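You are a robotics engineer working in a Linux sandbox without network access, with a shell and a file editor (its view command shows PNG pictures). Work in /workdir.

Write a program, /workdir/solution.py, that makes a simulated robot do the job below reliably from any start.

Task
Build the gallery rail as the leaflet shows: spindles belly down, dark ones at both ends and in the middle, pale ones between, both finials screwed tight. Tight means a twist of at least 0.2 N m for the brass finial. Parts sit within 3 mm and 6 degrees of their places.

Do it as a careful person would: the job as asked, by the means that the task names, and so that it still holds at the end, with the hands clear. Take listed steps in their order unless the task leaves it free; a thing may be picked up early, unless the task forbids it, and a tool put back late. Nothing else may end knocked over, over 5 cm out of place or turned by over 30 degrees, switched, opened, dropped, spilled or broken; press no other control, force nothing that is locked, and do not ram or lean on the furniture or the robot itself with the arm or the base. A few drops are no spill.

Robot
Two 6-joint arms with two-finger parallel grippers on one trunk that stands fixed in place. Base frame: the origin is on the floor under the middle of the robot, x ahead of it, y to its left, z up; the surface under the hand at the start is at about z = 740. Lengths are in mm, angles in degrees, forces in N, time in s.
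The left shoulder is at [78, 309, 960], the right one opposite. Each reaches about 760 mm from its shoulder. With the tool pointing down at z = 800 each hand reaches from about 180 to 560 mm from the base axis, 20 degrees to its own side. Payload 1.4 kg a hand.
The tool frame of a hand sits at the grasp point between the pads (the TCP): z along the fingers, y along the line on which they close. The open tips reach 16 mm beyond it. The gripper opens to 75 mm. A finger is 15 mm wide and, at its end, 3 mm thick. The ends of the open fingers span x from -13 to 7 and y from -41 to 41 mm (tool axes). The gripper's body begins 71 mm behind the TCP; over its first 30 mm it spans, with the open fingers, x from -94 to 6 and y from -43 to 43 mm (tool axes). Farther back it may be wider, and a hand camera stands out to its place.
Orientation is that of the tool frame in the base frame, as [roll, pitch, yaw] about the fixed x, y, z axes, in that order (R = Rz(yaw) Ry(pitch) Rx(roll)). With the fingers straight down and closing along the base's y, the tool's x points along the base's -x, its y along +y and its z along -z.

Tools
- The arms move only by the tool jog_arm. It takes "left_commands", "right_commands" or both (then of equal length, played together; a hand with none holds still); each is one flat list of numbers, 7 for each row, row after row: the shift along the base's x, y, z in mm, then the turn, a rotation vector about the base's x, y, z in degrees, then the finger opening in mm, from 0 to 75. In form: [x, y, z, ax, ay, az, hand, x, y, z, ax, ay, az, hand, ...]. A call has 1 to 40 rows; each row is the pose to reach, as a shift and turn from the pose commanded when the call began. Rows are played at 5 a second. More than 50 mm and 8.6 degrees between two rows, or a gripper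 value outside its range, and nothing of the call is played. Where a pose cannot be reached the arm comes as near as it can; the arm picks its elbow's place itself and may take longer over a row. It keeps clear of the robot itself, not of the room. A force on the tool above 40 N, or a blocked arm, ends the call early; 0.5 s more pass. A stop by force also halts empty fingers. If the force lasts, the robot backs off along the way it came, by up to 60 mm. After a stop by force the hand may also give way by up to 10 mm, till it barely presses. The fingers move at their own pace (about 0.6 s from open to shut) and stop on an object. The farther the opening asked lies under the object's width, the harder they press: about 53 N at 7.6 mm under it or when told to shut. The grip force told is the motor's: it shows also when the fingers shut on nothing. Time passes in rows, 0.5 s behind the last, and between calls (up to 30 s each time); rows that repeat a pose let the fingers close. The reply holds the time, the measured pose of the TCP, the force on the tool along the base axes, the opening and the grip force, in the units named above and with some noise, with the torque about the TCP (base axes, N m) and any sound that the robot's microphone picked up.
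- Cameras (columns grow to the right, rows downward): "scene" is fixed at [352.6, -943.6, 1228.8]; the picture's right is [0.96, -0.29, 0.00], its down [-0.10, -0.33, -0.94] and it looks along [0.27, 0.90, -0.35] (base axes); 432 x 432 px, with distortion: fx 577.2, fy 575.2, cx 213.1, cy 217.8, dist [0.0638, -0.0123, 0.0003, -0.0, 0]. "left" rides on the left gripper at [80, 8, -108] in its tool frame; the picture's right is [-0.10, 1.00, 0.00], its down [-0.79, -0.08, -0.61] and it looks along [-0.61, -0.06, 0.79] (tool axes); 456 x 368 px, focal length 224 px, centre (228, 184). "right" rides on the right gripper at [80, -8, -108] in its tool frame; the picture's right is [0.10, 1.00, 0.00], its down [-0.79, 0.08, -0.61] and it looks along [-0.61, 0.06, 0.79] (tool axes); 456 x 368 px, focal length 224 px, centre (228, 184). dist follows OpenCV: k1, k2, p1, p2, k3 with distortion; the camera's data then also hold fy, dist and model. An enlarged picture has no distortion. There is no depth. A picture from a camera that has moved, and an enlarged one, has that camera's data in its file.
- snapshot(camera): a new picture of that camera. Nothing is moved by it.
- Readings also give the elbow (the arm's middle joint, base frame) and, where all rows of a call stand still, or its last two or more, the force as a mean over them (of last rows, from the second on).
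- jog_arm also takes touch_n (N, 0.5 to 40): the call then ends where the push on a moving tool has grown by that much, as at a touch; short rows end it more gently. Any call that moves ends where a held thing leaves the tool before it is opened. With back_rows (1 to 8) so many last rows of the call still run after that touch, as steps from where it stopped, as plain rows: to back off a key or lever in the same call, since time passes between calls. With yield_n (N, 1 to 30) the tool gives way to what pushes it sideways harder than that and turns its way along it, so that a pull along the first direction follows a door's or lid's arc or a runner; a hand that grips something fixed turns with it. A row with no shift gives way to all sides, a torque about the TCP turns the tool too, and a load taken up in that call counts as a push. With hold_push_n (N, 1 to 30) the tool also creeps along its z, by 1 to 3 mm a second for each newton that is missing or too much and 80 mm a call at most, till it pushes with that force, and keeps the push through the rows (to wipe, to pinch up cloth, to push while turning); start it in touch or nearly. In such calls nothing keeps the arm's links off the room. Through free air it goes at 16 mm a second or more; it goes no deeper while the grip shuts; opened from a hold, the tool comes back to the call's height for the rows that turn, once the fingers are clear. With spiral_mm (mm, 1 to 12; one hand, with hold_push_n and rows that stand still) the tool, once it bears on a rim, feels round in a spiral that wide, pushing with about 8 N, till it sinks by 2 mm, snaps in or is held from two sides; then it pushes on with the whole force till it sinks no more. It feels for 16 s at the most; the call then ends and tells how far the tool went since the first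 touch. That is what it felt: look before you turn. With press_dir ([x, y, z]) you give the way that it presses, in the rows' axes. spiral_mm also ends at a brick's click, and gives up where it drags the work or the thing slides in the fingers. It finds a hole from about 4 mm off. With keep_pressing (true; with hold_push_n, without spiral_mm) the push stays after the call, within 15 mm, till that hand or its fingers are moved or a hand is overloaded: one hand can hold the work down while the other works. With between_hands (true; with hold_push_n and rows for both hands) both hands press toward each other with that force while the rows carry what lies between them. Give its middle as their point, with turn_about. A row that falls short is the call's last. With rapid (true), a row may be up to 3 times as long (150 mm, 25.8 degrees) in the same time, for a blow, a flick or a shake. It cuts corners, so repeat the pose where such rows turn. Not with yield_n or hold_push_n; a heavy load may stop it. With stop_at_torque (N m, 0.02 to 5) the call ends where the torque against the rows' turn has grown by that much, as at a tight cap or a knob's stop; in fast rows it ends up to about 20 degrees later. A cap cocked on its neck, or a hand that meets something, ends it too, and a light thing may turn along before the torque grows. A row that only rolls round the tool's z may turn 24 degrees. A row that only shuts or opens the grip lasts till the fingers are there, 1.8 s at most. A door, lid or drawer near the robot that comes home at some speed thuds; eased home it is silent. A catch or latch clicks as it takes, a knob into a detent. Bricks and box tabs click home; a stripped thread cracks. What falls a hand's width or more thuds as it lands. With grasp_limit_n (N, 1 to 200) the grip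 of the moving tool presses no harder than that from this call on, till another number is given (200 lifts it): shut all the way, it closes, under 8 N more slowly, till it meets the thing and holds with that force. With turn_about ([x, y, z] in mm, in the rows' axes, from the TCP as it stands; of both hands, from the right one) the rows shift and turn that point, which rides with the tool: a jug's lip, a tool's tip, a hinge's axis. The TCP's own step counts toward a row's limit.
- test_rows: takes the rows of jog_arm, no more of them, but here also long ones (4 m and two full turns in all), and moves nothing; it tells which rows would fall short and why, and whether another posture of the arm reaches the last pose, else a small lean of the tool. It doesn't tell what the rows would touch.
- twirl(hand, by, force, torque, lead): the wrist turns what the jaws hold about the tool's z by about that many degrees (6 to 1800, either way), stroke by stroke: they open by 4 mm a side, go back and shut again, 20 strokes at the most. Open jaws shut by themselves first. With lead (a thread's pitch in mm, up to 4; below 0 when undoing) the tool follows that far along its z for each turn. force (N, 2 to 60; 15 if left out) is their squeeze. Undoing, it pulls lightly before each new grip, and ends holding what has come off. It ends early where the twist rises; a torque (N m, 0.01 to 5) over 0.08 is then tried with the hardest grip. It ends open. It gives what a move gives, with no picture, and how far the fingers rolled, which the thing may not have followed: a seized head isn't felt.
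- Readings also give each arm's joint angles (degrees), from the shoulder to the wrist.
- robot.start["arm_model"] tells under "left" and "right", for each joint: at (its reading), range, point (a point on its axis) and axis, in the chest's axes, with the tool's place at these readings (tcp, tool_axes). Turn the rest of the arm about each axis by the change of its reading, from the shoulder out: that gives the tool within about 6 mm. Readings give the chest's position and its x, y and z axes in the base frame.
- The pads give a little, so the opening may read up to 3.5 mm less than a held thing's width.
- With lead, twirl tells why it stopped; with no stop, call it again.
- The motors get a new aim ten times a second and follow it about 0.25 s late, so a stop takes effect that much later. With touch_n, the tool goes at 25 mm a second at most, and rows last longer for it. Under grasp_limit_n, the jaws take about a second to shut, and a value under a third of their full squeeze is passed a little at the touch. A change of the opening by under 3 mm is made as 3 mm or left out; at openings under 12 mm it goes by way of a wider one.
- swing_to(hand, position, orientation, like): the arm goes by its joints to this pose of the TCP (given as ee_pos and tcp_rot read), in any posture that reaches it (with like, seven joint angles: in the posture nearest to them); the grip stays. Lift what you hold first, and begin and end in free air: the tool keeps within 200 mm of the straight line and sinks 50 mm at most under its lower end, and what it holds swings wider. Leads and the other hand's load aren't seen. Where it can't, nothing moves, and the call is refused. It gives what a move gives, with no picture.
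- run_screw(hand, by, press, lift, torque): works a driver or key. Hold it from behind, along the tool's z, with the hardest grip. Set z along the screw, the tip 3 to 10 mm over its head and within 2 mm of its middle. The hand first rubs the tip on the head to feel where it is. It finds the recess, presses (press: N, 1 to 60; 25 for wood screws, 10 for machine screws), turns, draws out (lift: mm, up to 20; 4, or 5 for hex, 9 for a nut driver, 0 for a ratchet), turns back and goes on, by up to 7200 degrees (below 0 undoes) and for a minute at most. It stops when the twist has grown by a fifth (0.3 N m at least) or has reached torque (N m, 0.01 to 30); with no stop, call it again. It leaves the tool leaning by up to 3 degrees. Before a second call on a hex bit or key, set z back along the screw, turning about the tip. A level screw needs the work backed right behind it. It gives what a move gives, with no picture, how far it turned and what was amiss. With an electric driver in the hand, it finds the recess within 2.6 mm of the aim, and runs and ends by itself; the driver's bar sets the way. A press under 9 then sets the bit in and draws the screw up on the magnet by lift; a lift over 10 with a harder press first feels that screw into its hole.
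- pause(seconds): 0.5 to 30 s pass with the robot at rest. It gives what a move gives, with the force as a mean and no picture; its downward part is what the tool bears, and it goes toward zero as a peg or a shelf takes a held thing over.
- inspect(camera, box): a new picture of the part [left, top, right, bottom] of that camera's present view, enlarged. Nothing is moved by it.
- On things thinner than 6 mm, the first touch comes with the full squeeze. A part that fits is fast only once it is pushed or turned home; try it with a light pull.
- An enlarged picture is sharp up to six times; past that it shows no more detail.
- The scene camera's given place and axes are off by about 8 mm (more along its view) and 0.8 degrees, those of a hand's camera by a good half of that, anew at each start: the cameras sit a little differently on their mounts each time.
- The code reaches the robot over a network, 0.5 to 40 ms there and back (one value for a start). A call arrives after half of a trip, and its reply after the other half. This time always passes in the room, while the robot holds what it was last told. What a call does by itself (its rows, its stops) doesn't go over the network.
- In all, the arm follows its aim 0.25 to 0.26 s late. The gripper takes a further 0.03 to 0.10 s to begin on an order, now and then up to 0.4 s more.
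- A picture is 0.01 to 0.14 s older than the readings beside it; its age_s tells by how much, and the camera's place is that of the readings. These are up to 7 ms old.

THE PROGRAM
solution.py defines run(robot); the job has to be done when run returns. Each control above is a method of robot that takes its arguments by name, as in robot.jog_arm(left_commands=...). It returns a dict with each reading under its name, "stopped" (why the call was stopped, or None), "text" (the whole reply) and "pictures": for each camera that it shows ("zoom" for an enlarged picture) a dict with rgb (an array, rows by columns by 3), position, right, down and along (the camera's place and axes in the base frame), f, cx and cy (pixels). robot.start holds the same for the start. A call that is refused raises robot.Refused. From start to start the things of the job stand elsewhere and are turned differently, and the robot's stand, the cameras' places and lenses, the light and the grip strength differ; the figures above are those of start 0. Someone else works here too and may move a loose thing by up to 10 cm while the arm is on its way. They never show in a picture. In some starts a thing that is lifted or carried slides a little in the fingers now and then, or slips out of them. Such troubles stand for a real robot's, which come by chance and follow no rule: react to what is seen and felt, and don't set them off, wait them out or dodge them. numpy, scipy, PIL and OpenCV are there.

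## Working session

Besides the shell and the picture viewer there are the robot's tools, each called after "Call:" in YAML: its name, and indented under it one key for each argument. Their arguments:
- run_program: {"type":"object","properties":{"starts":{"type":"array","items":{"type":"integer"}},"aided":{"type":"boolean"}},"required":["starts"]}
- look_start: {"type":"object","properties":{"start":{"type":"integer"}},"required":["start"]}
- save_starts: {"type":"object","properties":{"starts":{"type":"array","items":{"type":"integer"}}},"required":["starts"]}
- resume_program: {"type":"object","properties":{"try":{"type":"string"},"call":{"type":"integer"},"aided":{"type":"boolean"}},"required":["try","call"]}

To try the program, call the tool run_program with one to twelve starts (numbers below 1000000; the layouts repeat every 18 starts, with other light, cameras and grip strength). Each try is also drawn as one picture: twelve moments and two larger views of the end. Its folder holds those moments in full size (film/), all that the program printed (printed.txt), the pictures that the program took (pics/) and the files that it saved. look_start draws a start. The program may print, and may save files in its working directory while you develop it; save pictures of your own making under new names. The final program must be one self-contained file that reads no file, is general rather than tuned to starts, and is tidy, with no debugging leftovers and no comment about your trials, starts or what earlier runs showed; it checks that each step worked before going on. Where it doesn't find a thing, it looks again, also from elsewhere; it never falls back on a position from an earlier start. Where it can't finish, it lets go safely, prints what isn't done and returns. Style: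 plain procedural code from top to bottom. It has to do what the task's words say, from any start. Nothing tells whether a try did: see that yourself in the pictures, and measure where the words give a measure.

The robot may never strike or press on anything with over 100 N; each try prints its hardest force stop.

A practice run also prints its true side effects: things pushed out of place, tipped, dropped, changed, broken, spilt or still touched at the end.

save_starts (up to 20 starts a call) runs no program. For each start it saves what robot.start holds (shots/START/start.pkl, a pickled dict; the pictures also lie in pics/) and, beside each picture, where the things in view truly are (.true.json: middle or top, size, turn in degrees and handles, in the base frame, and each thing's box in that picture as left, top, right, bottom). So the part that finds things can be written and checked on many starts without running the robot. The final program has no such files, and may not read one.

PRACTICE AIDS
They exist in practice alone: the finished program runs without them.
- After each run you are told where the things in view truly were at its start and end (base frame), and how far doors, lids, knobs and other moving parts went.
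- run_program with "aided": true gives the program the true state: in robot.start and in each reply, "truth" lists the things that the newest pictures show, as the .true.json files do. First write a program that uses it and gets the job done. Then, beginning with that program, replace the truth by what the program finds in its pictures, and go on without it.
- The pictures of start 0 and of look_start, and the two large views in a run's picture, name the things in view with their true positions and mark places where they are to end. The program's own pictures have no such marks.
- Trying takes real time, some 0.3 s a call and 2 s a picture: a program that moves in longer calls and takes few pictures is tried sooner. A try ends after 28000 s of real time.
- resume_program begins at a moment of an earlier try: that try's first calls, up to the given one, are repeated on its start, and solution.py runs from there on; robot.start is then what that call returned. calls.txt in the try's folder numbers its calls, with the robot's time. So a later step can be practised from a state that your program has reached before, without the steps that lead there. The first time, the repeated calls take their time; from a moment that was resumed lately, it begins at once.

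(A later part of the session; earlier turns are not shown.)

```bash
cd /workdir && cat src/00_head.py src/10_geom.py src/20_edges.py
```

```text
"""Builds the gallery rail: posts, spindles, top rail and finials, in the leaflet's order.

The arms' readings are off by some degrees, so each arm is first calibrated on the holes of the
two rails. All parts are then found, gripped and set in by fitting their outlines to pictures
from the hand cameras. Lengths are in mm, angles in degrees; a pose is (position, rotation).
"""
import itertools

import cv2
import numpy as np
from scipy import ndimage
from scipy.spatial.transform import Rotation

# ---------------------------------------------------------------- the kit and the robot

TABLE = 740.0
RAIL_LENGTH = 470.0
PITCH = 430.0 / 9
ROD_AT = 215.0
SOCKETS = (np.arange(8) - 3.5) * PITCH
DARK, PALE = "red", "tan"
PATTERN = [DARK, PALE, PALE, DARK, DARK, PALE, PALE, DARK]
BLOCK_SLOTS = (np.arange(4) - 1.5) * 44.0
TENON = 12.0
RAILS = ("bottom", "top")
# Length, width and height of the boards, and the places and radii of their holes.
BOARD = {"bottom": (RAIL_LENGTH, 50.0, 20.0), "top": (RAIL_LENGTH, 32.0, 14.0), "block": (180.0, 56.0, 22.0)}
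HOLES = {"bottom": [(s, 4.3) for s in SOCKETS],
         "top": [(-ROD_AT, 3.5)] + [(s, 4.3) for s in SOCKETS] + [(ROD_AT, 3.5)],
         "block": []}
# Turned parts as (height, radius) from the lower end up.
PROFILE = {
    "spindle": [(0, 2.2), (2, 4), (12, 4), (12, 8), (20, 8), (23.5, 5.2), (33, 8.9), (36, 8.9), (56, 4.7), (61.3, 4.6),
                (63.5, 6.7), (64.7, 6.7), (67, 4.7), (70, 7), (82, 7), (82, 4), (92, 4), (94, 2.2)],
    "post": [(0, 12), (16, 12), (22, 9.5), (27, 12), (43, 12), (48, 9.5), (54, 12), (70, 12)],
    "finial": [(0, 8.5), (12.5, 8.5), (16.8, 12.5), (27, 12.5), (35, 2.5)],
    "rod": [(0, 2.9), (95, 2.9)]}
# A post with its rod standing out of it.
PROFILE["stem"] = PROFILE["post"] + [(70, 2.9), (95, 2.9)]
# The slopes at which a finial's axis comes to lie: on its head's side, tipped onto its foot, or on its cone.
FINIAL_SLOPES = (0, 13, -51)

# At what height a part is gripped, and its radius there.
GRIP_AT = {"spindle": 77.0, "post": 56.0, "finial": 23.0, "rod": 62.0}
GRIP_RADIUS = {"spindle": 7.0, "post": 12.0, "finial": 13.0, "rod": 3.0, "top": 16.0}
# The bottom rail is worked on at this distance, where a hand can stand upright over its rods.
WORK_X = 435.0
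RAILS_APART = 95.0
# Kind, colour and number of all things, in the order in which they are looked for.
KIT = [("bottom", "red", 1), ("top", "red", 1), ("block", "tan", 2), ("spindle", DARK, 4), ("spindle", PALE, 4),
       ("post", "red", 2), ("finial", "brass", 2)]
# Where the parts belong: kind, colour, place along the bottom rail, height over the table, and how deep they go in.
SEATS = ([("post", "red", side * ROD_AT, 20.0, 95.0) for side in (1, -1)]
         + [("spindle", colour, place, 8.0, TENON) for colour, place in zip(PATTERN, SOCKETS)]
         + [("top", "red", 0.0, 90.0, 25.0)]
         + [("finial", "brass", side * ROD_AT, 110.0, 5.0) for side in (1, -1)])
# A finial that is set on its rod is this many turns from home.
FINIAL_TURNS = 6.0
# The twist that is aimed at, and the least that will do where the pads slide first, in N m.
TWIST, LEAST_TWIST = 0.36, 0.24
# The part of the table that is searched, in cells, and the share of an outline that proves a thing.
CELL = 3.0
PLAN = np.array(np.meshgrid(np.arange(170, 880, CELL), np.arange(-640, 640, CELL), indexing="ij"))
GOOD_FIT = 0.45

HANDS = ("left", "right")
SIDE = {"left": 1, "right": -1}
OTHER = {"left": "right", "right": "left"}
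JOINTS = [0, 1, 3, 4, 5, 6]
LINK_MASS = [1.47, 0.98, 0.47, 0.4, 0.7]
# Half the backlash of the first joint and of the wrist's middle joint.
BASE_PLAY, WRIST_PLAY = 0.07, 0.12
# A finger's outline as (tool z, thickness, reach toward the tool's -x).
FINGER = [(15.5, 2.9, 4), (6, 4.6, 11), (-12, 7.6, 20), (-30, 15, 36), (-48, 23, 62), (-62, 23, 94)]
# The gripper's body, the wrist and the camera, as boxes (low corner, high corner) in the tool's frame.
HAND_BOXES = np.array([[[-94, -62, -105], [8, 62, -62]], [[-94, -50, -215], [8, 50, -105]],
                       [[0, -24, -150], [100, 24, -92]]], float)
# The robot's trunk and stand, with the room that a hand leaves them: front, half the width, and top.
TRUNK = np.array([165.0, 450, 1000])
# Nothing on the table reaches up to the first height, save the finials on the gallery, which stay under the second.
CLEAR, OVER_FINIALS = 868.0, 900.0
UP = np.array([0.0, 0.0, 1.0])
ZERO = np.zeros(3)


class Trouble(Exception):
    """A step that went wrong."""


# ---------------------------------------------------------------- geometry and kinematics

def turn(vector):
    return cv2.Rodrigues(np.radians(np.asarray(vector, float)))[0]


def turn_vector(rotation):
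    return Rotation.from_matrix(rotation).as_rotvec(degrees=True)


def unit(v):
    return v / (np.linalg.norm(v, axis=-1, keepdims=True) + 1e-12)


def yawed(angle):
    return turn([0, 0, angle])


def heading(v):
    return np.degrees(np.arctan2(v[1], v[0]))


def wrap(angle, period=360):
    return (angle + period / 2) % period - period / 2


def tool_rotation(yaw, pitch):
    """Fingers down, then leant forward by pitch, with 'forward' at the heading yaw."""
    return yawed(yaw) @ turn([0, -pitch, 0]) @ np.diag([-1.0, 1.0, -1.0])


def shortest_turn(a, b):
    """The rotation that takes the direction a to the direction b."""
    axis = np.cross(a, b)
    return turn(unit(axis) * np.degrees(np.arctan2(np.linalg.norm(axis), a @ b)))


def compose(a, b):
    return a[0] + a[1] @ b[0], a[1] @ b[1]


def placed(pose, points):
    return pose[0] + points @ pose[1].T


def inverse(a):
    return -a[1].T @ a[0], a[1].T


def shifted(pose, shift):
    return pose[0] + np.asarray(shift, float), pose[1]


def read_arm(start, hand):
    """The arm's model, its camera's mount and its still unknown errors."""
    model, picture = start["arm_model"][hand], start["pictures"][hand]
    chest = np.array(start["chest position"], float)
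    tool = np.array(model["tcp"]) + chest, Rotation.from_matrix(np.array(model["tool_axes"]).T).as_matrix()
    return {"at": np.array(model["at"])[JOINTS], "range": np.array(model["range"])[JOINTS], "tool": tool,
            "points": np.array(model["point"])[JOINTS] + chest, "axes": unit(np.array(model["axis"])[JOINTS]),
            "mount": compose(inverse(tool), picture_pose(picture)), "errors": ERROR_MEAN.copy(), "grey": np.zeros(2),
            "f": picture["f"], "centre": np.array([picture["cx"], picture["cy"]]), "size": np.array(np.shape(picture["rgb"])[1::-1])}


def picture_pose(picture):
    axes = np.array([picture["right"], picture["down"], picture["along"]], float).T
    return np.array(picture["position"], float), Rotation.from_matrix(axes).as_matrix()


def forward(arm, q):
    """The tool's pose and each joint's point and axis at the joint angles q."""
    shift, rotation, points, axes = ZERO, np.eye(3), [], []
    for point, axis, angle in zip(arm["points"], arm["axes"], q - arm["at"]):
        points.append(shift + rotation @ point)
        axes.append(rotation @ axis)
        step = turn(axis * angle)
        shift, rotation = shift + rotation @ (point - step @ point), rotation @ step
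    return compose((shift, rotation), arm["tool"]), np.array(points), np.array(axes)


def solve_joints(arm, pose, near=None):
    """The joint angles for a pose, sought near some angles first, and how far they fall short of it."""
    q = np.array(arm["at"] if near is None else near, float)
    for _ in range(40):
        (p, rotation), points, axes = forward(arm, q)
        miss = np.r_[pose[0] - p, 3 * turn_vector(pose[1] @ rotation.T)]
        jacobian = np.vstack([np.radians(np.cross(axes, p - points)).T, 3 * axes.T])
        step = np.linalg.solve(jacobian.T @ jacobian + 0.02 * np.eye(6), jacobian.T @ miss)
        new = np.clip(q + step * min(1, 25 / (np.abs(step).max() + 1e-9)), *arm["range"].T)
        if np.abs(new - q).max() < 0.002:
            break
        q = new
    found = q, np.linalg.norm(miss)
    if near is None or found[1] < 5:
        return found
    # The wrist may have to roll the long way round.
    return min(found, solve_joints(arm, pose), key=lambda option: option[1])


# An arm's errors: 6 joint offsets, 4 sags per N m, the base's shift and tilt, the camera's shift and turn.
ERROR_MEAN = np.r_[np.zeros(6), 0.06, 0.05, 0.35, 0.5, np.zeros(11)]
ERROR_SPREAD = np.r_[1, 1.2, 1.2, 3.5, 3, 3, 0.04, 0.06, 0.15, 0.4, 15, 6, 4, 0.3, 0.3, 4, 4, 4, 0.5, 0.5, 0.5]


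def gravity_torques(arm, q):
    (_, rotation), points, axes = forward(arm, q)
    centres = np.array([(points[1] + points[2]) / 2, (points[2] + points[3]) / 2, points[3], points[4],
                        points[5] + 50 * rotation[:, 2]])
    weights = np.outer(LINK_MASS, -0.00981 * UP)
    return np.array([np.cross(centres[i - 1:] - points[i], weights[i - 1:]).sum(0) @ axes[i] for i in range(1, 5)])


def joint_errors(arm, q):
    torques = gravity_torques(arm, q)
    return arm["errors"][:6] + np.r_[0, arm["errors"][6:10] * torques, 0] + np.eye(6)[4] * WRIST_PLAY * np.tanh(torques[3] / 0.03)


def base_error(arm):
    tilt = turn(np.r_[arm["errors"][13:15], 0])
    return arm["errors"][10:13] + arm["points"][0] - tilt @ arm["points"][0], tilt


def true_tool(arm, q):
    """Where the tool truly is when its motors read q."""
    return compose(base_error(arm), forward(arm, q + joint_errors(arm, q))[0])


def true_mount(arm):
    return compose(arm["mount"], (arm["errors"][15:18], turn(arm["errors"][18:21])))


def joints_for(arm, pose, q=None):
    """The motor angles that bring the tool truly to a pose, and their room to the joints' ends."""
    free = dict(arm, range=arm["range"] + [-8, 8])
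    q, miss = solve_joints(free, compose(inverse(base_error(arm)), pose), q)
    q = q - joint_errors(arm, q - joint_errors(arm, q))
    low, high = arm["range"].T + [[0, 0, 22, 0, 0, 0], [0, 0, 0, 0, 0, 0]]
    return q, min((q - low).min(), (high - q).min()) if miss < 0.3 else -10 - miss


# ---------------------------------------------------------------- outlines and edge fitting

def project(view, points):
    """Pixel places of points, and their depths."""
    local = (points - view["camera"][0]) @ view["camera"][1]
    depth = np.maximum(local[..., 2:], 1.0)
    return local[..., :2] / depth * view["f"] + view["centre"], depth[..., 0]


def on_plane(view, pixels, height):
    """Where the rays through these pixels meet a level plane."""
    rays = np.c_[(pixels - view["centre"]) / view["f"], np.ones(len(pixels))] @ view["camera"][1].T
    return view["camera"][0] + rays * ((height - view["camera"][0][2]) / np.minimum(rays[:, 2], -1e-3))[:, None]


def sample(image, pixels):
    """Bilinear values of an image at pixel places; zero outside it."""
    flat = pixels.reshape(-1, 2).astype(np.float32)
    grid = np.pad(flat, ((0, -len(flat) % 256 or 256), (0, 0))).reshape(-1, 256, 2)
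    values = cv2.remap(image, grid, None, cv2.INTER_LINEAR)
    return values.reshape(-1, *image.shape[2:])[:len(flat)].reshape(*pixels.shape[:-1], *image.shape[2:])


def finger_corners(gap, side):
    return np.array([[x, side * (gap / 2 + y), z] for z, thick, reach in FINGER
                     for x, y in ((6, 0), (6, thick), (-reach, 0), (-reach, 0.6 * thick))])


def free_mask(view):
    """1 where the picture isn't covered by the gripper itself, or by the other one if that is beside it."""
    if "free" not in view:
        mask = np.ones(view["rgb"].shape[:2], np.uint8)
        for tool, opening in [(view["tool"], view["gap"])] + view.get("beside", []):
            pieces = [np.array(list(itertools.product((-94, 9), (-64, 64), (-130, -61))), float)]
            for side in (-1, 1):
                corners = finger_corners(opening, side)
                pieces += [corners[i:i + 8] for i in range(0, len(corners) - 4, 4)]
            for piece in pieces:
                pixels = project(view, tool[0] + piece @ tool[1].T)[0]
                cv2.fillConvexPoly(mask, cv2.convexHull(np.clip(pixels, -9000, 9000).round().astype(np.int32)), 0)
        grow = 2 * int(1 + view["f"] / 250) + 1
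        view["free"] = cv2.erode(mask, np.ones((grow, grow), np.uint8), borderValue=0).astype(np.float32)
    return view["free"]


def edge_tensor(view, blur):
    """Products of the colour gradients (xx, xy, yy), weighing hue more than shade."""
    if ("edges", blur) not in view:
        sharp, soft = (cv2.GaussianBlur(view["rgb"].astype(np.float32), (0, 0), size) for size in (blur, blur + 3))
        mix = np.array([[1.6, 2, 1 / 3], [0, -2, 1 / 3], [-1.6, 0, 1 / 3]], np.float32)
        dx, dy = ((cv2.Scharr(sharp, -1, *way, scale=(blur + 0.5) / 32) / (soft + 20)) @ mix for way in ((1, 0), (0, 1)))
        view["edges", blur] = np.dstack([(dx * dx).sum(2), (dx * dy).sum(2), (dy * dy).sum(2)])
    return view["edges", blur]


def edge_response(view, blur, pixels, normals):
    """The strength of the edge across each normal, and how much (0 to 1) it looks like an outline."""
    xx, xy, yy = np.moveaxis(sample(edge_tensor(view, blur), pixels), -1, 0)
    nx, ny = normals[..., 0], normals[..., 1]
    across = np.maximum(xx * nx * nx + 2 * xy * nx * ny + yy * ny * ny, 0)
    return np.sqrt(across), across / (across + 5 * np.maximum(xx + yy - across, 0) + 0.03 ** 2)


def turned_outline(kind, eye):
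    """Points and tangents of a turned part's outline, seen from eye; all in the part's own frame."""
    profile = np.array(PROFILE[kind], float)
    closed = np.vstack([[profile[0, 0], 0], profile, [profile[-1, 0], 0]])
    away, toward = np.hypot(eye[0], eye[1]) + 1e-6, np.arctan2(eye[1], eye[0])
    dh, dr = np.diff(closed, axis=0).T
    grazing = (closed[:-1, 1] * dh + dr * (eye[2] - closed[:-1, 0])) / (away * np.maximum(dh, 1e-6))
    angles = np.arccos(np.clip(grazing, -1, 1))
    rows = []
    for i, (h, r) in enumerate(closed[:-1]):
        if abs(grazing[i]) < 1:
            count = max(1, int(np.hypot(dh[i], dr[i]) / 1.2))
            rows += [(h + t * dh[i], r + t * dr[i], angles[i], dh[i], dr[i], 0) for t in (np.arange(count) + 0.5) / count]
        if i and dh[i - 1] * dr[i] < dh[i] * dr[i - 1]:
            count = int(abs(angles[i] - angles[i - 1]) * r / 0.8 + 0.5)
            rows += [(h, r, angles[i - 1] + (k + 0.5) / count * (angles[i] - angles[i - 1]), 0, 0, 1) for k in range(count)]
    h, r, angle, up, out, around = np.tile(np.array(rows), (2, 1)).T
    angle = toward + angle * np.repeat([1, -1], len(rows))
    cos, sin = np.cos(angle), np.sin(angle)
    points = np.c_[r * cos, r * sin, h]
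    tangents = unit(np.c_[out * cos - around * sin, out * sin + around * cos, up])
    seen = ~hidden_by_turned(kind, points, eye, -0.12)
    return points[seen], tangents[seen]


def hidden_by_turned(kind, points, eye, grow):
    """Whether a turned part, grown by some mm, lies between points and the eye (in the part's frame)."""
    heights, radii = np.array(PROFILE[kind], float).T
    rays = unit(eye - points)
    nearest = np.clip(-(points[:, :2] * rays[:, :2]).sum(1) / ((rays[:, :2] ** 2).sum(1) + 1e-9), 0, 300)
    steps = np.maximum(nearest[:, None] + np.arange(-30, 40, 1.5), 0.7)
    path = points[:, None] + steps[..., None] * rays[:, None]
    radius = np.interp(path[..., 2], heights + 1e-6 * np.arange(len(heights)), radii + grow, -1, -1)
    return (np.hypot(path[..., 0], path[..., 1]) < radius).any(1)


def board_outline(kind, eye, raised):
    """Points and tangents of a board's top edges, its upright corners, the rims of its holes and, if raised, its lower edges."""
    length, width, height = BOARD[kind]
    corners = np.array([[1, 1, 0], [-1, 1, 0], [-1, -1, 0], [1, -1, 0]]) * [length / 2, width / 2, 0]
    lines, facing = [], []
    for a, b in zip(corners, np.roll(corners, -1, 0)):
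        facing.append((eye - a) @ unit(a + b) > 0)
        lines += [(a + height * UP, b + height * UP)] * bool(facing[-1] or eye[2] > height + 15)
        lines += [(a, b)] * bool(facing[-1] and raised)
    lines += [(a, a + height * UP) for i, a in enumerate(corners) if facing[i] != facing[i - 1]]
    points, tangents = [], []
    for a, b in lines:
        size = np.linalg.norm(b - a)
        count = int(size / (4 if size > 100 else 2 if size > 20 else 1))
        points.append(a + np.outer((np.arange(count) + 0.5) / count, b - a))
        tangents.append(np.tile(unit(b - a), (count, 1)))
    angle = np.linspace(0, 2 * np.pi, 20, endpoint=False)
    for place, radius in HOLES[kind]:
        if unit(eye - [place, 0, height])[2] > 0.2:
            points.append(np.c_[place + radius * np.cos(angle), radius * np.sin(angle), np.full(20, height)])
            tangents.append(np.c_[-np.sin(angle), np.cos(angle), np.zeros(20)])
    return np.vstack(points), np.vstack(tangents)


def fingertip_outline(side):
    """Points and tangents along the end of a fully open finger, in the tool's frame."""
    corners = np.array([[5, 44.1, -6], [5, 40.3, 15.5], [5, 38.0, 15.5], [5, 36.6, 10]]) * [1, side, 1]
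    lines = [(a, b, (np.arange(n) + 1) / (n + 1)) for a, b, n in zip(corners, corners[1:], (24, 7, 6))]
    return (np.vstack([a + np.outer(t, b - a) for a, b, t in lines]),
            np.vstack([np.tile(unit(b - a), (len(t), 1)) for a, b, t in lines]))


def hidden_by(kind, pose, points, eye):
    """Whether a part at a pose lies between points and the eye."""
    points, eye = (points - pose[0]) @ pose[1], (eye - pose[0]) @ pose[1]
    if kind in PROFILE:
        return hidden_by_turned(kind, points, eye, 1.0)
    length, width, height = BOARD[kind]
    ends = [(np.array(corner) - points) / (eye - points + 1e-9)
            for corner in ([-length / 2 - 1, -width / 2 - 1, 0], [length / 2 + 1, width / 2 + 1, height])]
    enter, leave = np.minimum(*ends).max(1), np.maximum(*ends).min(1)
    return (enter < leave) & (leave > 0.01) & (enter < 1)


def visible_outline(view, kind, pose, others):
    """The outline's points that the view shows, and the outline's normals there in the picture."""
    eye = view["camera"][0]
    if kind in (-1, 1):
        points, tangents = fingertip_outline(kind)
    elif kind in PROFILE:
        points, tangents = turned_outline(kind, (eye - pose[0]) @ pose[1])
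    else:
        points, tangents = board_outline(kind, (eye - pose[0]) @ pose[1], pose[0][2] > TABLE + 30)
    points, tangents = pose[0] + points @ pose[1].T, tangents @ pose[1].T
    pixels, depth = project(view, points)
    seen = (depth > 20) & ((sample(free_mask(view), pixels) > 0.9) | (kind in (-1, 1)))
    for other, other_pose in others:
        if seen.any():
            seen[seen] = ~hidden_by(other, other_pose, points[seen], eye)
    along = unit(project(view, points + 0.1 * tangents)[0] - pixels)
    return points[seen], np.c_[along[:, 1], -along[:, 0]][seen]


def slide(direction, spread, search=0):
    """A freedom of a fitted part: a shift, with its expected size and the range that is searched."""
    return {"shift": np.asarray(direction, float), "axis": ZERO, "about": ZERO, "spread": spread, "search": search}


def swivel(axis, about, spread, search=0):
    """A freedom of a fitted part: a turn about a point."""
    return {"shift": ZERO, "axis": np.asarray(axis, float), "about": about, "spread": spread, "search": search}


def displaced(pose, freedoms, amounts):
    for freedom, amount in zip(freedoms[::-1], amounts[::-1]):
        rotation = turn(freedom["axis"] * amount)
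        pose = compose((freedom["shift"] * amount + freedom["about"] - rotation @ freedom["about"], rotation), pose)
    return pose


def motions(points, freedoms, amounts):
    """How each point moves for one unit of each freedom."""
    shift = sum(f["shift"] * a for f, a in zip(freedoms, amounts))
    return np.array([f["shift"] + np.radians(np.cross(f["axis"], points - f["about"] - shift)) for f in freedoms])


def search_outline(views, kind, pose, freedoms, others):
    """The amounts of the freedoms, out of a grid, at which the outline lies best on edges."""
    none = np.zeros(len(freedoms))
    parts = [(view, *visible_outline(view, kind, pose, others)) for view in views]
    parts = [(view, points[::1 + len(points) // 150], normals[::1 + len(points) // 150])
             for view, points, normals in parts if len(points) > 3]
    if not parts:
        return none
    rates = np.max([np.linalg.norm(project(view, points + motions(points, freedoms, none))[0]
                                   - project(view, points)[0], axis=2).mean(1) for view, points, _ in parts], axis=0)
    ranges = np.array([f["search"] for f in freedoms], float)
    step = 2.5
    while np.prod(2 * np.ceil(ranges * rates / step) + 1) > 6000:
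        step *= 1.2
    grid = np.array(list(itertools.product(*[np.linspace(-r, r, 2 * int(np.ceil(r * rate / step)) + 1)
                                             for r, rate in zip(ranges, rates)])))
    score = 0
    for view, points, normals in parts:
        pixels = project(view, points + np.tensordot(grid, motions(points, freedoms, none), 1))[0]
        score = score + edge_response(view, max(1.5, round(step / 2)), pixels, normals)[1].sum(1)
    return grid[np.argmax(score * (1 - 0.04 * ((grid / (ranges + 1e-9)) ** 2).sum(1)))]


def edge_offsets(view, pixels, normals, reach):
    """For each outline point the way to the best edge along its normal, and that edge's quality."""
    offsets = np.arange(-reach, reach + 0.1, 0.5)
    strength, quality = edge_response(view, 1.0, pixels[:, None] + offsets[:, None] * normals[:, None], normals[:, None])
    peak = (strength[:, 1:-1] >= strength[:, :-2]) & (strength[:, 1:-1] > strength[:, 2:])
    merit = peak * (quality * np.sqrt(strength) * np.exp(-0.5 * (offsets / (0.7 * reach)) ** 2))[:, 1:-1]
    rows, best = np.arange(len(pixels)), merit.argmax(1) + 1
    low, mid, high = (strength[rows, np.clip(best + k, 0, len(offsets) - 1)] for k in (-2, 0, 2))
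    between = np.clip(0.5 * (low - high) / np.minimum(low - 2 * mid + high, -1e-9), -0.5, 0.5)
    return offsets[best] + between, quality[rows, best] * (merit.max(1) > 0)


def fit_outline(views, kind, pose, freedoms, others=()):
    """Fits a part to the views' edges. Gives its pose, the share of its outline found, and the points found."""
    amounts = search_outline(views, kind, pose, freedoms, others)
    prior = np.diag([f["spread"] ** -2.0 for f in freedoms])
    found = total = 0
    for reach in (7, 5, 4, 3, 3, 2.5, 2.5):
        normal, right, found, total = prior.copy(), -prior @ amounts, 0, 0
        for view in views:
            points, normals = visible_outline(view, kind, displaced(pose, freedoms, amounts), others)
            if len(points):
                pixels = project(view, points)[0]
                offsets, quality = edge_offsets(view, pixels, normals, reach)
                rates = ((project(view, points + 0.01 * motions(points, freedoms, amounts))[0] - pixels) * normals).sum(2) * 100
                weights = quality / (1 + (offsets / (0.3 * reach)) ** 2) ** 2
                normal += (rates * weights) @ rates.T
                right += (rates * weights) @ offsets
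                found, total = found + ((quality > 0.4) & (np.abs(offsets) < 1.5)).sum(), total + len(points)
        amounts = amounts + np.linalg.solve(normal, right)
    return displaced(pose, freedoms, amounts), found / max(total, 1), found
```

```bash
cd /workdir && cat src/30_motion.py src/50_find.py
```

```text
# ---------------------------------------------------------------- moving and looking

def note(job, reply):
    """Keeps a reply's readings, and follows how far each arm lags in the backlash of its first joint."""
    before = {hand: read_joints(job, hand)[0] for hand in HANDS}
    job["reading"].update(reply)
    for hand in HANDS:
        job["lag"][hand] = np.clip(job["lag"][hand] + before[hand] - read_joints(job, hand)[0], -BASE_PLAY, BASE_PLAY)
    return reply


def read_pose(job, hand):
    return (np.array(job["reading"][hand + "_ee_pos"], float),
            Rotation.from_euler("xyz", job["reading"][hand + "_tcp_rot"], degrees=True).as_matrix())


def read_joints(job, hand, pose=None):
    rough = np.array(job["reading"][hand + "_joint angles"], float)[JOINTS]
    return solve_joints(job["arm"][hand], pose or read_pose(job, hand), rough)[0]


def link_joints(job, hand, pose=None):
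    return read_joints(job, hand, pose) + np.eye(6)[0] * job["lag"][hand]


def here(job, hand):
    """The tool's true pose."""
    return true_tool(job["arm"][hand], link_joints(job, hand))


def gap(job, hand):
    return job["reading"][hand + "_finger_gap"]


def play(job, paths, **options):
    """Plays equally long lists of motor poses, one for each moving hand. Tells why it was stopped."""
    for first in range(0, len(next(iter(paths.values()))), 40):
        rows = {}
        for hand, path in paths.items():
            p, rotation = job["command"][hand]
            rows[hand + "_commands"] = [float(x) for pose in path[first:first + 40] for x in
                                        (*(pose[0] - p), *turn_vector(pose[1] @ rotation.T), job["opening"][hand])]
        reply = note(job, job["robot"].jog_arm(**rows, **options))
        stopped = reply["stopped"] or ("out of reach" if "out of reach" in reply["text"] else None)
        for hand, path in paths.items():
            job["command"][hand] = read_pose(job, hand) if stopped else path[first:first + 40][-1]
        if stopped:
            return stopped
    return None


def motor_pose(job, hand, pose):
    arm = job["arm"][hand]
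    return forward(arm, joints_for(arm, pose, read_joints(job, hand))[0])[0]


def line(job, starts, ends, step):
    """Straight paths for the hands between motor poses; the tools turn as their joints would take them."""
    joints = {hand: [solve_joints(job["arm"][hand], pose, read_joints(job, hand))[0] for pose in (starts[hand], ends[hand])]
              for hand in ends}
    count = int(np.ceil(max(max(np.linalg.norm(ends[hand][0] - starts[hand][0]) / step for hand in ends), 1)))
    while True:
        paths = {}
        for hand, (a, b) in joints.items():
            whole = turn_vector(ends[hand][1] @ starts[hand][1].T)
            wide = np.linalg.norm(whole) > 60 or abs(b[5] - a[5]) > 90
            paths[hand] = [(starts[hand][0] + t * (ends[hand][0] - starts[hand][0]),
                            forward(job["arm"][hand], a + t * (b - a))[0][1] if wide else turn(whole * t) @ starts[hand][1])
                           for t in np.arange(1, count + 1) / count]
        turns = [np.linalg.norm(turn_vector(b[1] @ a[1].T))
                 for hand, path in paths.items() for a, b in zip([starts[hand]] + path, path)]
        if max(turns) < min(8, 2 + step / 4) or count > 150:
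            return paths
        count += 1 + count // 8


def over_all(job, hand, tool):
    """A tool pose raised till the hand and its load are over all things."""
    return above(tool, job["load"].get(hand), OVER_FINIALS if job["things"] and job["top"]["seat"] else CLEAR)


def raised(job, hand, path):
    """A path of motor poses with those raised at which the hand or its load would hang too low."""
    arm, q, rows = job["arm"][hand], read_joints(job, hand), []
    for pose in path:
        q = solve_joints(arm, pose, q)[0]
        tool = true_tool(arm, q)
        rows.append(shifted(pose, over_all(job, hand, tool)[0] - tool[0]))
    return rows


def split_rows(job, paths):
    """The paths with their long rows split, so that the robot accepts them."""
    paths = {hand: [job["command"][hand]] + path for hand, path in paths.items()}
    lengths = np.max([np.linalg.norm(np.diff([p for p, _ in path], axis=0), axis=1) for path in paths.values()], axis=0)
    return {hand: [shifted(b, t * (a[0] - b[0])) for a, b, length in zip(path, path[1:], lengths)
                   for t in np.linspace(1, 0, 2 + int(length / 48))[1:]] for hand, path in paths.items()}


def move(job, poses, step=35, hold=0, high=False, **options):
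    """Takes the tools in straight lines to true poses, by some mm a row. Tells why it was stopped."""
    paths = line(job, job["command"], {hand: motor_pose(job, hand, pose) for hand, pose in poses.items()}, step)
    if high:
        paths = split_rows(job, {hand: raised(job, hand, path) + path[-1:] for hand, path in paths.items()})
    return play(job, {hand: path + path[-1:] * hold for hand, path in paths.items()}, **options)


def travel(job, poses, step=35, high=False):
    """A move through free air, with time to settle; what is left of the way after a stop or a lost aim is made up."""
    for _ in range(3):
        stopped = move(job, poses, step, 1 + int(step / 8), high)
        check_loads(job)
        if stopped and "force" in stopped:
            raise Trouble("the arm met something on its way")
        astray = [hand for hand in poses if np.linalg.norm(read_pose(job, hand)[0] - job["command"][hand][0]) > 16
                  or np.linalg.norm(turn_vector(read_pose(job, hand)[1] @ job["command"][hand][1].T)) > 3.5]
        if not stopped and not astray:
            return
        for hand in astray:
            job["command"][hand] = read_pose(job, hand)


def check_loads(job):
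    for hand, (kind, _) in list(job["load"].items()):
        if gap(job, hand) < GRIP_RADIUS[kind] / 2:
            del job["load"][hand]
            job["carried"] = job["carried"] if job["load"] else None
            raise Trouble(f"a {kind} slipped out of the {hand} hand")


def rise(job, hands):
    """Takes the tools straight up till they are over all things."""
    tops = {hand: over_all(job, hand, here(job, hand)) for hand in hands}
    if any(top[0][2] > here(job, hand)[0][2] + 6 for hand, top in tops.items()):
        travel(job, tops, 20)


def fly(job, poses):
    """Takes the tools up, and over all things to poses."""
    rise(job, poses)
    travel(job, poses, high=True)


def set_fingers(job, openings, **options):
    job["opening"].update(openings)
    return play(job, {hand: [job["command"][hand]] * 2 for hand in openings}, **options)


def park_pose(hand):
    return np.array([270.0, SIDE[hand] * 440, 1000]), tool_rotation(SIDE[hand] * 15, 0)


def park(job, hands):
    away = [hand for hand in hands if np.linalg.norm(here(job, hand)[0] - park_pose(hand)[0]) > 25]
    if away:
        fly(job, {hand: park_pose(hand) for hand in away})


def place_view(job, view):
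    """Sets a view's true camera and tool poses and its colour cast, as they are known now."""
    arm = job["arm"][view["hand"]]
    view["grey"] = arm["grey"]
    view["tool"] = true_tool(arm, view["q"])
    view["camera"] = compose(view["tool"], true_mount(arm))
    return view


def look(job, hand, box=None):
    """A view from a hand's camera, of the whole picture or of a box in it."""
    if box is None:
        picture = job["robot"].snapshot(camera=hand)["pictures"][hand]
    else:
        picture = job["robot"].inspect(camera=hand, box=[int(round(x)) for x in box])["pictures"]["zoom"]
    tool = compose(picture_pose(picture), inverse(job["arm"][hand]["mount"]))
    return place_view(job, {"hand": hand, "rgb": np.asarray(picture["rgb"]), "f": picture["f"], "gap": gap(job, hand),
                            "centre": np.array([picture["cx"], picture["cy"]]) - 0.5, "q": link_joints(job, hand, tool)})


def look_at(job, hand, points, margin):
    """An enlarged view that holds the points with some mm round them."""
    arm = job["arm"][hand]
    size = arm["size"]
    pixels, depth = project(dict(arm, camera=compose(here(job, hand), true_mount(arm))), np.atleast_2d(points))
    room = (margin * arm["f"] / np.maximum(depth, 40))[:, None]
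    low, high = np.clip((pixels - room).min(0), 0, size), np.clip((pixels + room).max(0), 0, size)
    span = size * np.clip(((high - low) / size).max(), 1 / 6, 1)
    low = np.clip((low + high - span) / 2, 0, size - span)
    return look(job, hand, [*low, *(low + span)])


def look_wide(job, hand):
    """The two quarters of the picture that the gripper leaves free, each enlarged."""
    width, height = job["arm"][hand]["size"]
    return [look(job, hand, [left, 0, left + width / 2, height / 2]) for left in (0, width / 2)]


# ---------------------------------------------------------------- finding the parts

def length_of(kind):
    return PROFILE[kind][-1][0]


def radius_of(kind):
    return max(radius for _, radius in PROFILE[kind])


def along_axis(pose, heights):
    return pose[0] + np.multiply.outer(heights, pose[1][:, 2])


def middle_of(thing):
    kind = thing["kind"]
    return along_axis(thing["pose"], length_of(kind) / 2 if kind in PROFILE else BOARD[kind][2])


def upright(pose):
    return pose[1][2, 2] > 0.9


def standing(point):
    return np.array(point, float), np.eye(3)


def lying(kind, middle, angle, slope=0):
    """The pose of a turned part that lies on the table with its middle at (x, y) and its top toward a heading."""
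    rotation = yawed(angle) @ turn([0, 90 - slope, 0])
    lowest = (np.array(PROFILE[kind]) @ [rotation[2, 2], rotation[2, 0]]).min()
    return np.r_[middle[:2] - rotation[:2, 2] * length_of(kind) / 2, TABLE - lowest], rotation


def floor_at(known, place):
    """How high over the table a thing rests at a place: on a block, or not at all."""
    blocks = [pose for kind, pose in known if kind == "block"]
    return BOARD["block"][2] * any(distance_to("block", pose, np.r_[place[:2], TABLE + 5]) < 0 for pose in blocks)


def finial_rests(middle, known):
    """All the ways in which a finial may rest at a place."""
    poses = [lying("finial", middle, angle, slope) for slope in FINIAL_SLOPES for angle in range(0, 360, 40)]
    return [shifted(pose, floor_at(known, middle) * UP) for pose in [standing([*middle[:2], TABLE])] + poses]


def new_thing(job, kind, colour, pose=None, on=None, seat=None):
    """A thing is 'seen' while its pose is known, moves with what it is 'on', and has a 'seat' once it is built in."""
    job["things"].append({"kind": kind, "colour": colour, "pose": pose, "seen": pose is not None, "on": on, "seat": seat,
                          "turns": 0.0, "tight": False})
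    return job["things"][-1]


def open_seats(job, kind):
    return [seat for seat in SEATS if seat[0] == kind and all(thing["seat"] != seat for thing in job["things"])]


def seat_pose(job, seat):
    return compose(job["bottom"]["pose"], standing([seat[2], 0, seat[3]]))


def at_end(job, kind, side):
    """The rod, post or finial that is built in at one end, if any."""
    return next((thing for thing in job["things"] if thing["seat"] and thing["seat"][0] == kind and side * thing["seat"][2] > 0), None)


def set_pose(job, thing, pose):
    for other in job["things"]:
        if other["on"] is thing:
            other["pose"] = compose(pose, compose(inverse(thing["pose"]), other["pose"]))
    thing.update(pose=pose, seen=True)


def solids(job, *but):
    """(kind, pose) of all that is known to be on the table, save some things."""
    return [(thing["kind"], thing["pose"]) for thing in job["things"]
            if thing["seen"] and (thing["on"] or thing)["seen"] and not any(thing is other for other in but)]


def convex_pieces(kind, pose, grow=0.0):
    """Sets of points whose convex hulls make up a part, grown by some mm."""
    if kind in BOARD:
        length, width, height = BOARD[kind]
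        pieces = np.array([list(itertools.product((-1, 1), (-1, 1), (0, 1)))]) * [length / 2 + grow, width / 2 + grow, height + grow]
    else:
        angles = np.linspace(0, 2 * np.pi, 16, endpoint=False)
        rings = np.array([np.c_[(r + grow) * np.cos(angles), (r + grow) * np.sin(angles), np.full(16, h)] for h, r in PROFILE[kind]])
        rings[[0, -1], :, 2] += [[-grow], [grow]]
        pieces = np.concatenate([rings[:-1], rings[1:]], axis=1)
    return pose[0] + pieces @ pose[1].T


def silhouette(view, parts, grow=0.0):
    """1 where the picture shows one of the parts, given as (kind, pose)."""
    mask = np.zeros(view["rgb"].shape[:2], np.uint8)
    for kind, pose in parts:
        pixels, depth = project(view, convex_pieces(kind, pose, grow))
        if depth.max() > 20 and (pixels.max((0, 1)) > 0).all() and (pixels.min((0, 1)) < mask.shape[::-1]).all():
            for piece in np.clip(pixels * 8, -1e5, 1e5).round().astype(np.int32):
                cv2.fillConvexPoly(mask, cv2.convexHull(piece), 1, shift=3)
    return mask


def unclaimed(view, known):
    """1 where the picture shows neither the gripper nor one of the known things."""
    return free_mask(view) * (1 - silhouette(view, known, 2.5))


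def colour_plans(views, colour, heights, known):
    """Plans of the table at some heights: in what share of the views each cell has the colour."""
    cells = np.vstack([np.dstack([*PLAN, np.full(PLAN[0].shape, TABLE + height)]) for height in heights]).astype(np.float32)
    hits, counts = 0, 0.3
    for view in views:
        mask = unclaimed(view, known)
        pixels, depth = project(view, cells)
        both = cv2.remap(np.dstack([colour_map(view, colour) * mask, mask]), pixels.astype(np.float32), None, cv2.INTER_LINEAR)
        weight = (depth > 40) * np.minimum(1, (350 / depth) ** 2)
        hits, counts = hits + both[..., 0] * weight, counts + both[..., 1] * weight
    return np.split((hits / counts).astype(np.float32), len(heights))


def patch_score(plan, length, width, angle):
    """How well a rectangle of the colour, with little of it round about, fits at each cell of a plan."""
    reach = np.arange(-int(length / 2 / CELL) - 5, int(length / 2 / CELL) + 6) * CELL
    x, y = np.meshgrid(reach, reach, indexing="ij")
    along, across = np.abs(np.tensordot(yawed(-angle)[:2, :2], [x, y], 1))
    outside = np.maximum(along - length / 2, across - width / 2)
    inner, ring = outside < -1, (outside > 6) & (outside < 13)
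    return cv2.filter2D(plan, -1, (inner / inner.sum() - 0.7 * ring / ring.sum()).astype(np.float32))


def peaks(scores, angles, count, apart):
    """The best places (x, y) and angles in score plans, one for each angle; they lie apart by (along, across) at least."""
    best, found = np.max(scores, axis=0), []
    while len(found) < count and best.max() > 0.2:
        i, j = np.unravel_index(best.argmax(), best.shape)
        place, angle = PLAN[:, i, j], angles[np.argmax([score[i, j] for score in scores])]
        along, across = np.abs(np.tensordot(yawed(-angle)[:2, :2], PLAN - place[:, None, None], 1))
        best[(along < apart[0]) & (across < apart[1])] = 0
        found.append((place, angle))
    return found


def guess_poses(views, kind, colour, known, count):
    """Poses on the table at which the colours suggest a thing of this kind; each guess is a list of rivals."""
    angles = np.arange(0, 180, 4.0 if kind in BOARD else 10.0)
    if kind in BOARD:
        length, width, height = BOARD[kind]
        plan, = colour_plans(views, colour, [height], known)
        scores = [patch_score(plan, length, width, angle) for angle in angles]
        return [[board_pose([*place, angle])] for place, angle in peaks(scores, angles, count, (0.8 * length, width))]
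    length, width = length_of(kind), 1.7 * radius_of(kind)
    plans = colour_plans(views, colour, [radius_of(kind), 0.45 * length, 0.8 * length], known)
    on_end = peaks([np.mean([patch_score(plan, width, width, 0) for plan in plans], axis=0)], [0], count, (22, 22))
    on_side = peaks([patch_score(plans[0], length, width, angle) for angle in angles], angles, count, (25, 20))
    guesses = [[standing([*place, TABLE])] for place, _ in on_end]
    if kind != "finial":
        return guesses + [[lying(kind, place, angle + more) for more in (0, 180)] for place, angle in on_side]
    # A finial that has slipped may have come to rest on a block.
    plan, = colour_plans(views, colour, [BOARD["block"][2] + radius_of(kind)], [part for part in known if part[0] != "block"])
    on_block = [peak for peak in peaks([patch_score(plan, width, width, 0)], [0], count, (22, 22)) if floor_at(known, peak[0])]
    return guesses + [finial_rests(place, known) for place, _ in on_side + on_block]


def best_views(views, kind, pose, known, count):
    """The few views that show most of a thing, the nearer the better."""
    points = (along_axis(pose, np.linspace(0, length_of(kind), 5)) if kind in PROFILE
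              else on_board(kind, pose, np.linspace(-0.45, 0.45, 7) * BOARD[kind][0]))
    merits = []
    for view in views:
        pixels, depth = project(view, points)
        seen = (sample(free_mask(view), pixels) > 0.9) & (depth > 40)
        for other, other_pose in in_the_way([view], points, known) if seen.any() else ():
            seen &= ~hidden_by(other, other_pose, points, view["camera"][0])
        merits.append((seen * view["f"] / depth).mean() * seen.mean())
    return [views[i] for i in np.argsort(merits)[::-1][:count] if merits[i] > 0]


def in_the_way(views, points, known, margin=20):
    """Those of the known things, save the thin rods, that may hide some of the points."""
    paths = np.vstack([(points[:, None] + np.arange(6, 200, 4)[:, None] * unit(view["camera"][0] - points)[:, None]).reshape(-1, 3)
                       for view in views])
    return [(kind, pose) for kind, pose in known if kind != "rod" and distance_to(kind, pose, paths).min() < margin]


def hidden_share(view, points, known):
    """The share of some points that the known things hide from a view."""
    return np.any([hidden_by(kind, pose, points, view["camera"][0]) for kind, pose in known], axis=0).mean()


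def distance_to(kind, pose, points):
    """Roughly how far points lie outside a part."""
    local = (points - pose[0]) @ pose[1]
    if kind in BOARD:
        half = np.array(BOARD[kind]) / 2
        beyond = np.abs(local - half * UP) - half
    else:
        heights, radii = np.array(PROFILE[kind], float).T
        radius = np.interp(local[..., 2], heights + 1e-6 * np.arange(len(heights)), radii)
        half = heights[-1] / 2
        beyond = np.stack([np.hypot(local[..., 0], local[..., 1]) - radius, np.abs(local[..., 2] - half) - half], -1)
    return np.linalg.norm(np.maximum(beyond, 0), axis=-1) + np.minimum(beyond.max(-1), 0)


def core_points(kind, pose):
    """Points inside a turned part's outline, or on a board's top, for telling its colour."""
    if kind in PROFILE:
        return along_axis(pose, np.linspace(0.2, 0.85, 9) * length_of(kind))
    length, width, _ = BOARD[kind]
    along, across = np.meshgrid(np.linspace(-0.47, 0.47, 15) * length, [-0.35 * width, 0.35 * width])
    return on_board(kind, pose, along.ravel(), across.ravel())


def colour_match(view, kind, colour, pose, known):
    """How well (0 to 1) the colour fills a thing's silhouette and ends at it."""
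    inside, around = silhouette(view, [(kind, pose)]), silhouette(view, [(kind, pose)], 5)
    doubtful = [(other, other_pose) for other, other_pose in known if colour != "brass" or other == "finial"]
    front = silhouette(view, in_the_way([view], core_points(kind, pose), known, 4), 1.5)
    weight = free_mask(view) * (1 - front) * np.maximum(inside, around * (1 - silhouette(view, doubtful, 2)))
    found = colour_map(view, colour)
    return (weight * inside * found).sum() / ((weight * np.maximum(inside, found)).sum() + 1e-6)


def fit_resting(views, kind, colour, pose, known, search, turning=0):
    """Fits a thing that may have slid and turned on what it rests on. Gives its pose and how well (0 to 1) it fits."""
    fits = []
    freedoms = [slide(way, 2 + search, search) for way in np.eye(3)[:2]]
    if kind in BOARD or not upright(pose):
        freedoms.append(swivel(UP, core_points(kind, pose).mean(0), 2 + turning, turning))
    for view in best_views(views, kind, pose, known, 3):
        others = in_the_way([view], core_points(kind, pose), known)
        fitted, share, found = fit_outline([view], kind, pose, freedoms, others)
        fits.append((fitted, np.sqrt(share) * min(1, found / 30) * colour_match(view, kind, colour, fitted, known)))
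        if fits[0][1] < 0.15:
            break
    if not fits:
        return pose, 0
    return max(fits[:2], key=lambda fit: fit[1])[0], np.mean([fit for _, fit in fits])


def find_things(views, kind, colour, known, count, former, riders):
    """The poses of up to count things of a kind on the table, apart from the known ones, best first.

    Their former poses are tried too. Riders are what stands on such a thing, as (kind, pose in its frame).
    """
    def tried(pose, search, turning):
        return fit_resting(views, kind, colour, pose, known + [(rider, compose(pose, own)) for rider, own in riders], search, turning)

    # A board that has slid lengthwise still fits its former pose fairly well.
    fits = [(pose, fit * (0.8 if kind in BOARD else 1.1)) for pose, fit in (tried(pose, 4, 2) for pose in former)]
    for rivals in guess_poses(views, kind, colour, known, count + 2):
        turning = 5 if kind in BOARD else 24 if len(rivals) > 2 else 10
        ranked = sorted((tried(pose, 6, turning) for pose in rivals), key=lambda fit: -fit[1])
        # In a single view a finial's rests look alike, so a heading has to suit all views.
        fits += [tried(pose, 4, 0) for pose, _ in ranked[:4]] if kind == "finial" else ranked[:1]
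    found = []
    for pose, fit in sorted(fits, key=lambda fit: -fit[1]):
        core = core_points(kind, pose)
        if fit > GOOD_FIT and all(distance_to(*other, core).min() > 2 for other in known + [(kind, p) for p in found]):
            found.append(pose)
    return found[:count]


def slot_pose(kind, pose, along):
    """The pose of a spindle that stands in a board."""
    return standing(on_board(kind, pose, along) - TENON * UP)


def find_in_blocks(job, views, missing):
    """Looks into the blocks' slots for missing spindles of one colour."""
    blocks = [thing for thing in job["things"] if thing["kind"] == "block" and thing["seen"]]
    slots = [(block, slot_pose("block", block["pose"], along)) for block in blocks for along in BLOCK_SLOTS]
    freedoms = [slide(way, 2, 3) for way in np.eye(3)[:2]]
    for block, pose in slots:
        beside = [("block", block["pose"])] + [("spindle", other) for _, other in slots if other is not pose]
        shown = best_views(views, "spindle", pose, beside, 4) if missing else []
        colours = [colour_at([view], missing[0]["colour"], along_axis(pose, np.arange(35, 80, 5)))[0].mean() for view in shown]
        if shown and np.median(colours) > 0.5:
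            others = in_the_way(shown, core_points("spindle", pose), beside)
            if np.median([fit_outline([view], "spindle", pose, freedoms, others)[1] for view in shown]) > GOOD_FIT:
                missing.pop().update(pose=pose, seen=True, on=block)


def find_in_seats(job, views, missing):
    """Looks whether missing parts of one kind and colour already stand where they belong."""
    for seat in open_seats(job, missing[0]["kind"]) if missing and job["bottom"]["seen"] else ():
        pose = seat_pose(job, seat)
        if missing and seat[1] == missing[0]["colour"] and fit_resting(views, *seat[:2], pose, solids(job), 2)[1] > GOOD_FIT:
            missing.pop().update(pose=pose, seen=True, on=job["bottom"], seat=seat)


def survey(job, views):
    """Finds all loose things anew in the views."""
    for thing in job["things"]:
        if thing["on"] and not thing["seat"]:
            thing.update(seen=False, on=None)
    for kind, colour, _ in KIT:
        group = [thing for thing in job["things"] if (thing["kind"], thing["colour"]) == (kind, colour)
                 and not thing["seat"] and thing is not job["carried"]]
        former = [thing["pose"] for thing in group if thing["seen"]]
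        riders = [(thing["kind"], compose(inverse(thing["on"]["pose"]), thing["pose"]))
                  for thing in job["things"] if thing["seat"] and kind == "bottom"]
        for thing in group:
            thing["seen"] = False
        if kind == "spindle":
            find_in_blocks(job, views, list(group))
        if kind in PROFILE:
            find_in_seats(job, views, [thing for thing in group if not thing["seen"]])
        missing = [thing for thing in group if not thing["seen"]]
        if missing:
            for thing, pose in zip(missing, find_things(views, kind, colour, solids(job), len(missing), former, riders)):
                set_pose(job, thing, pose)
```

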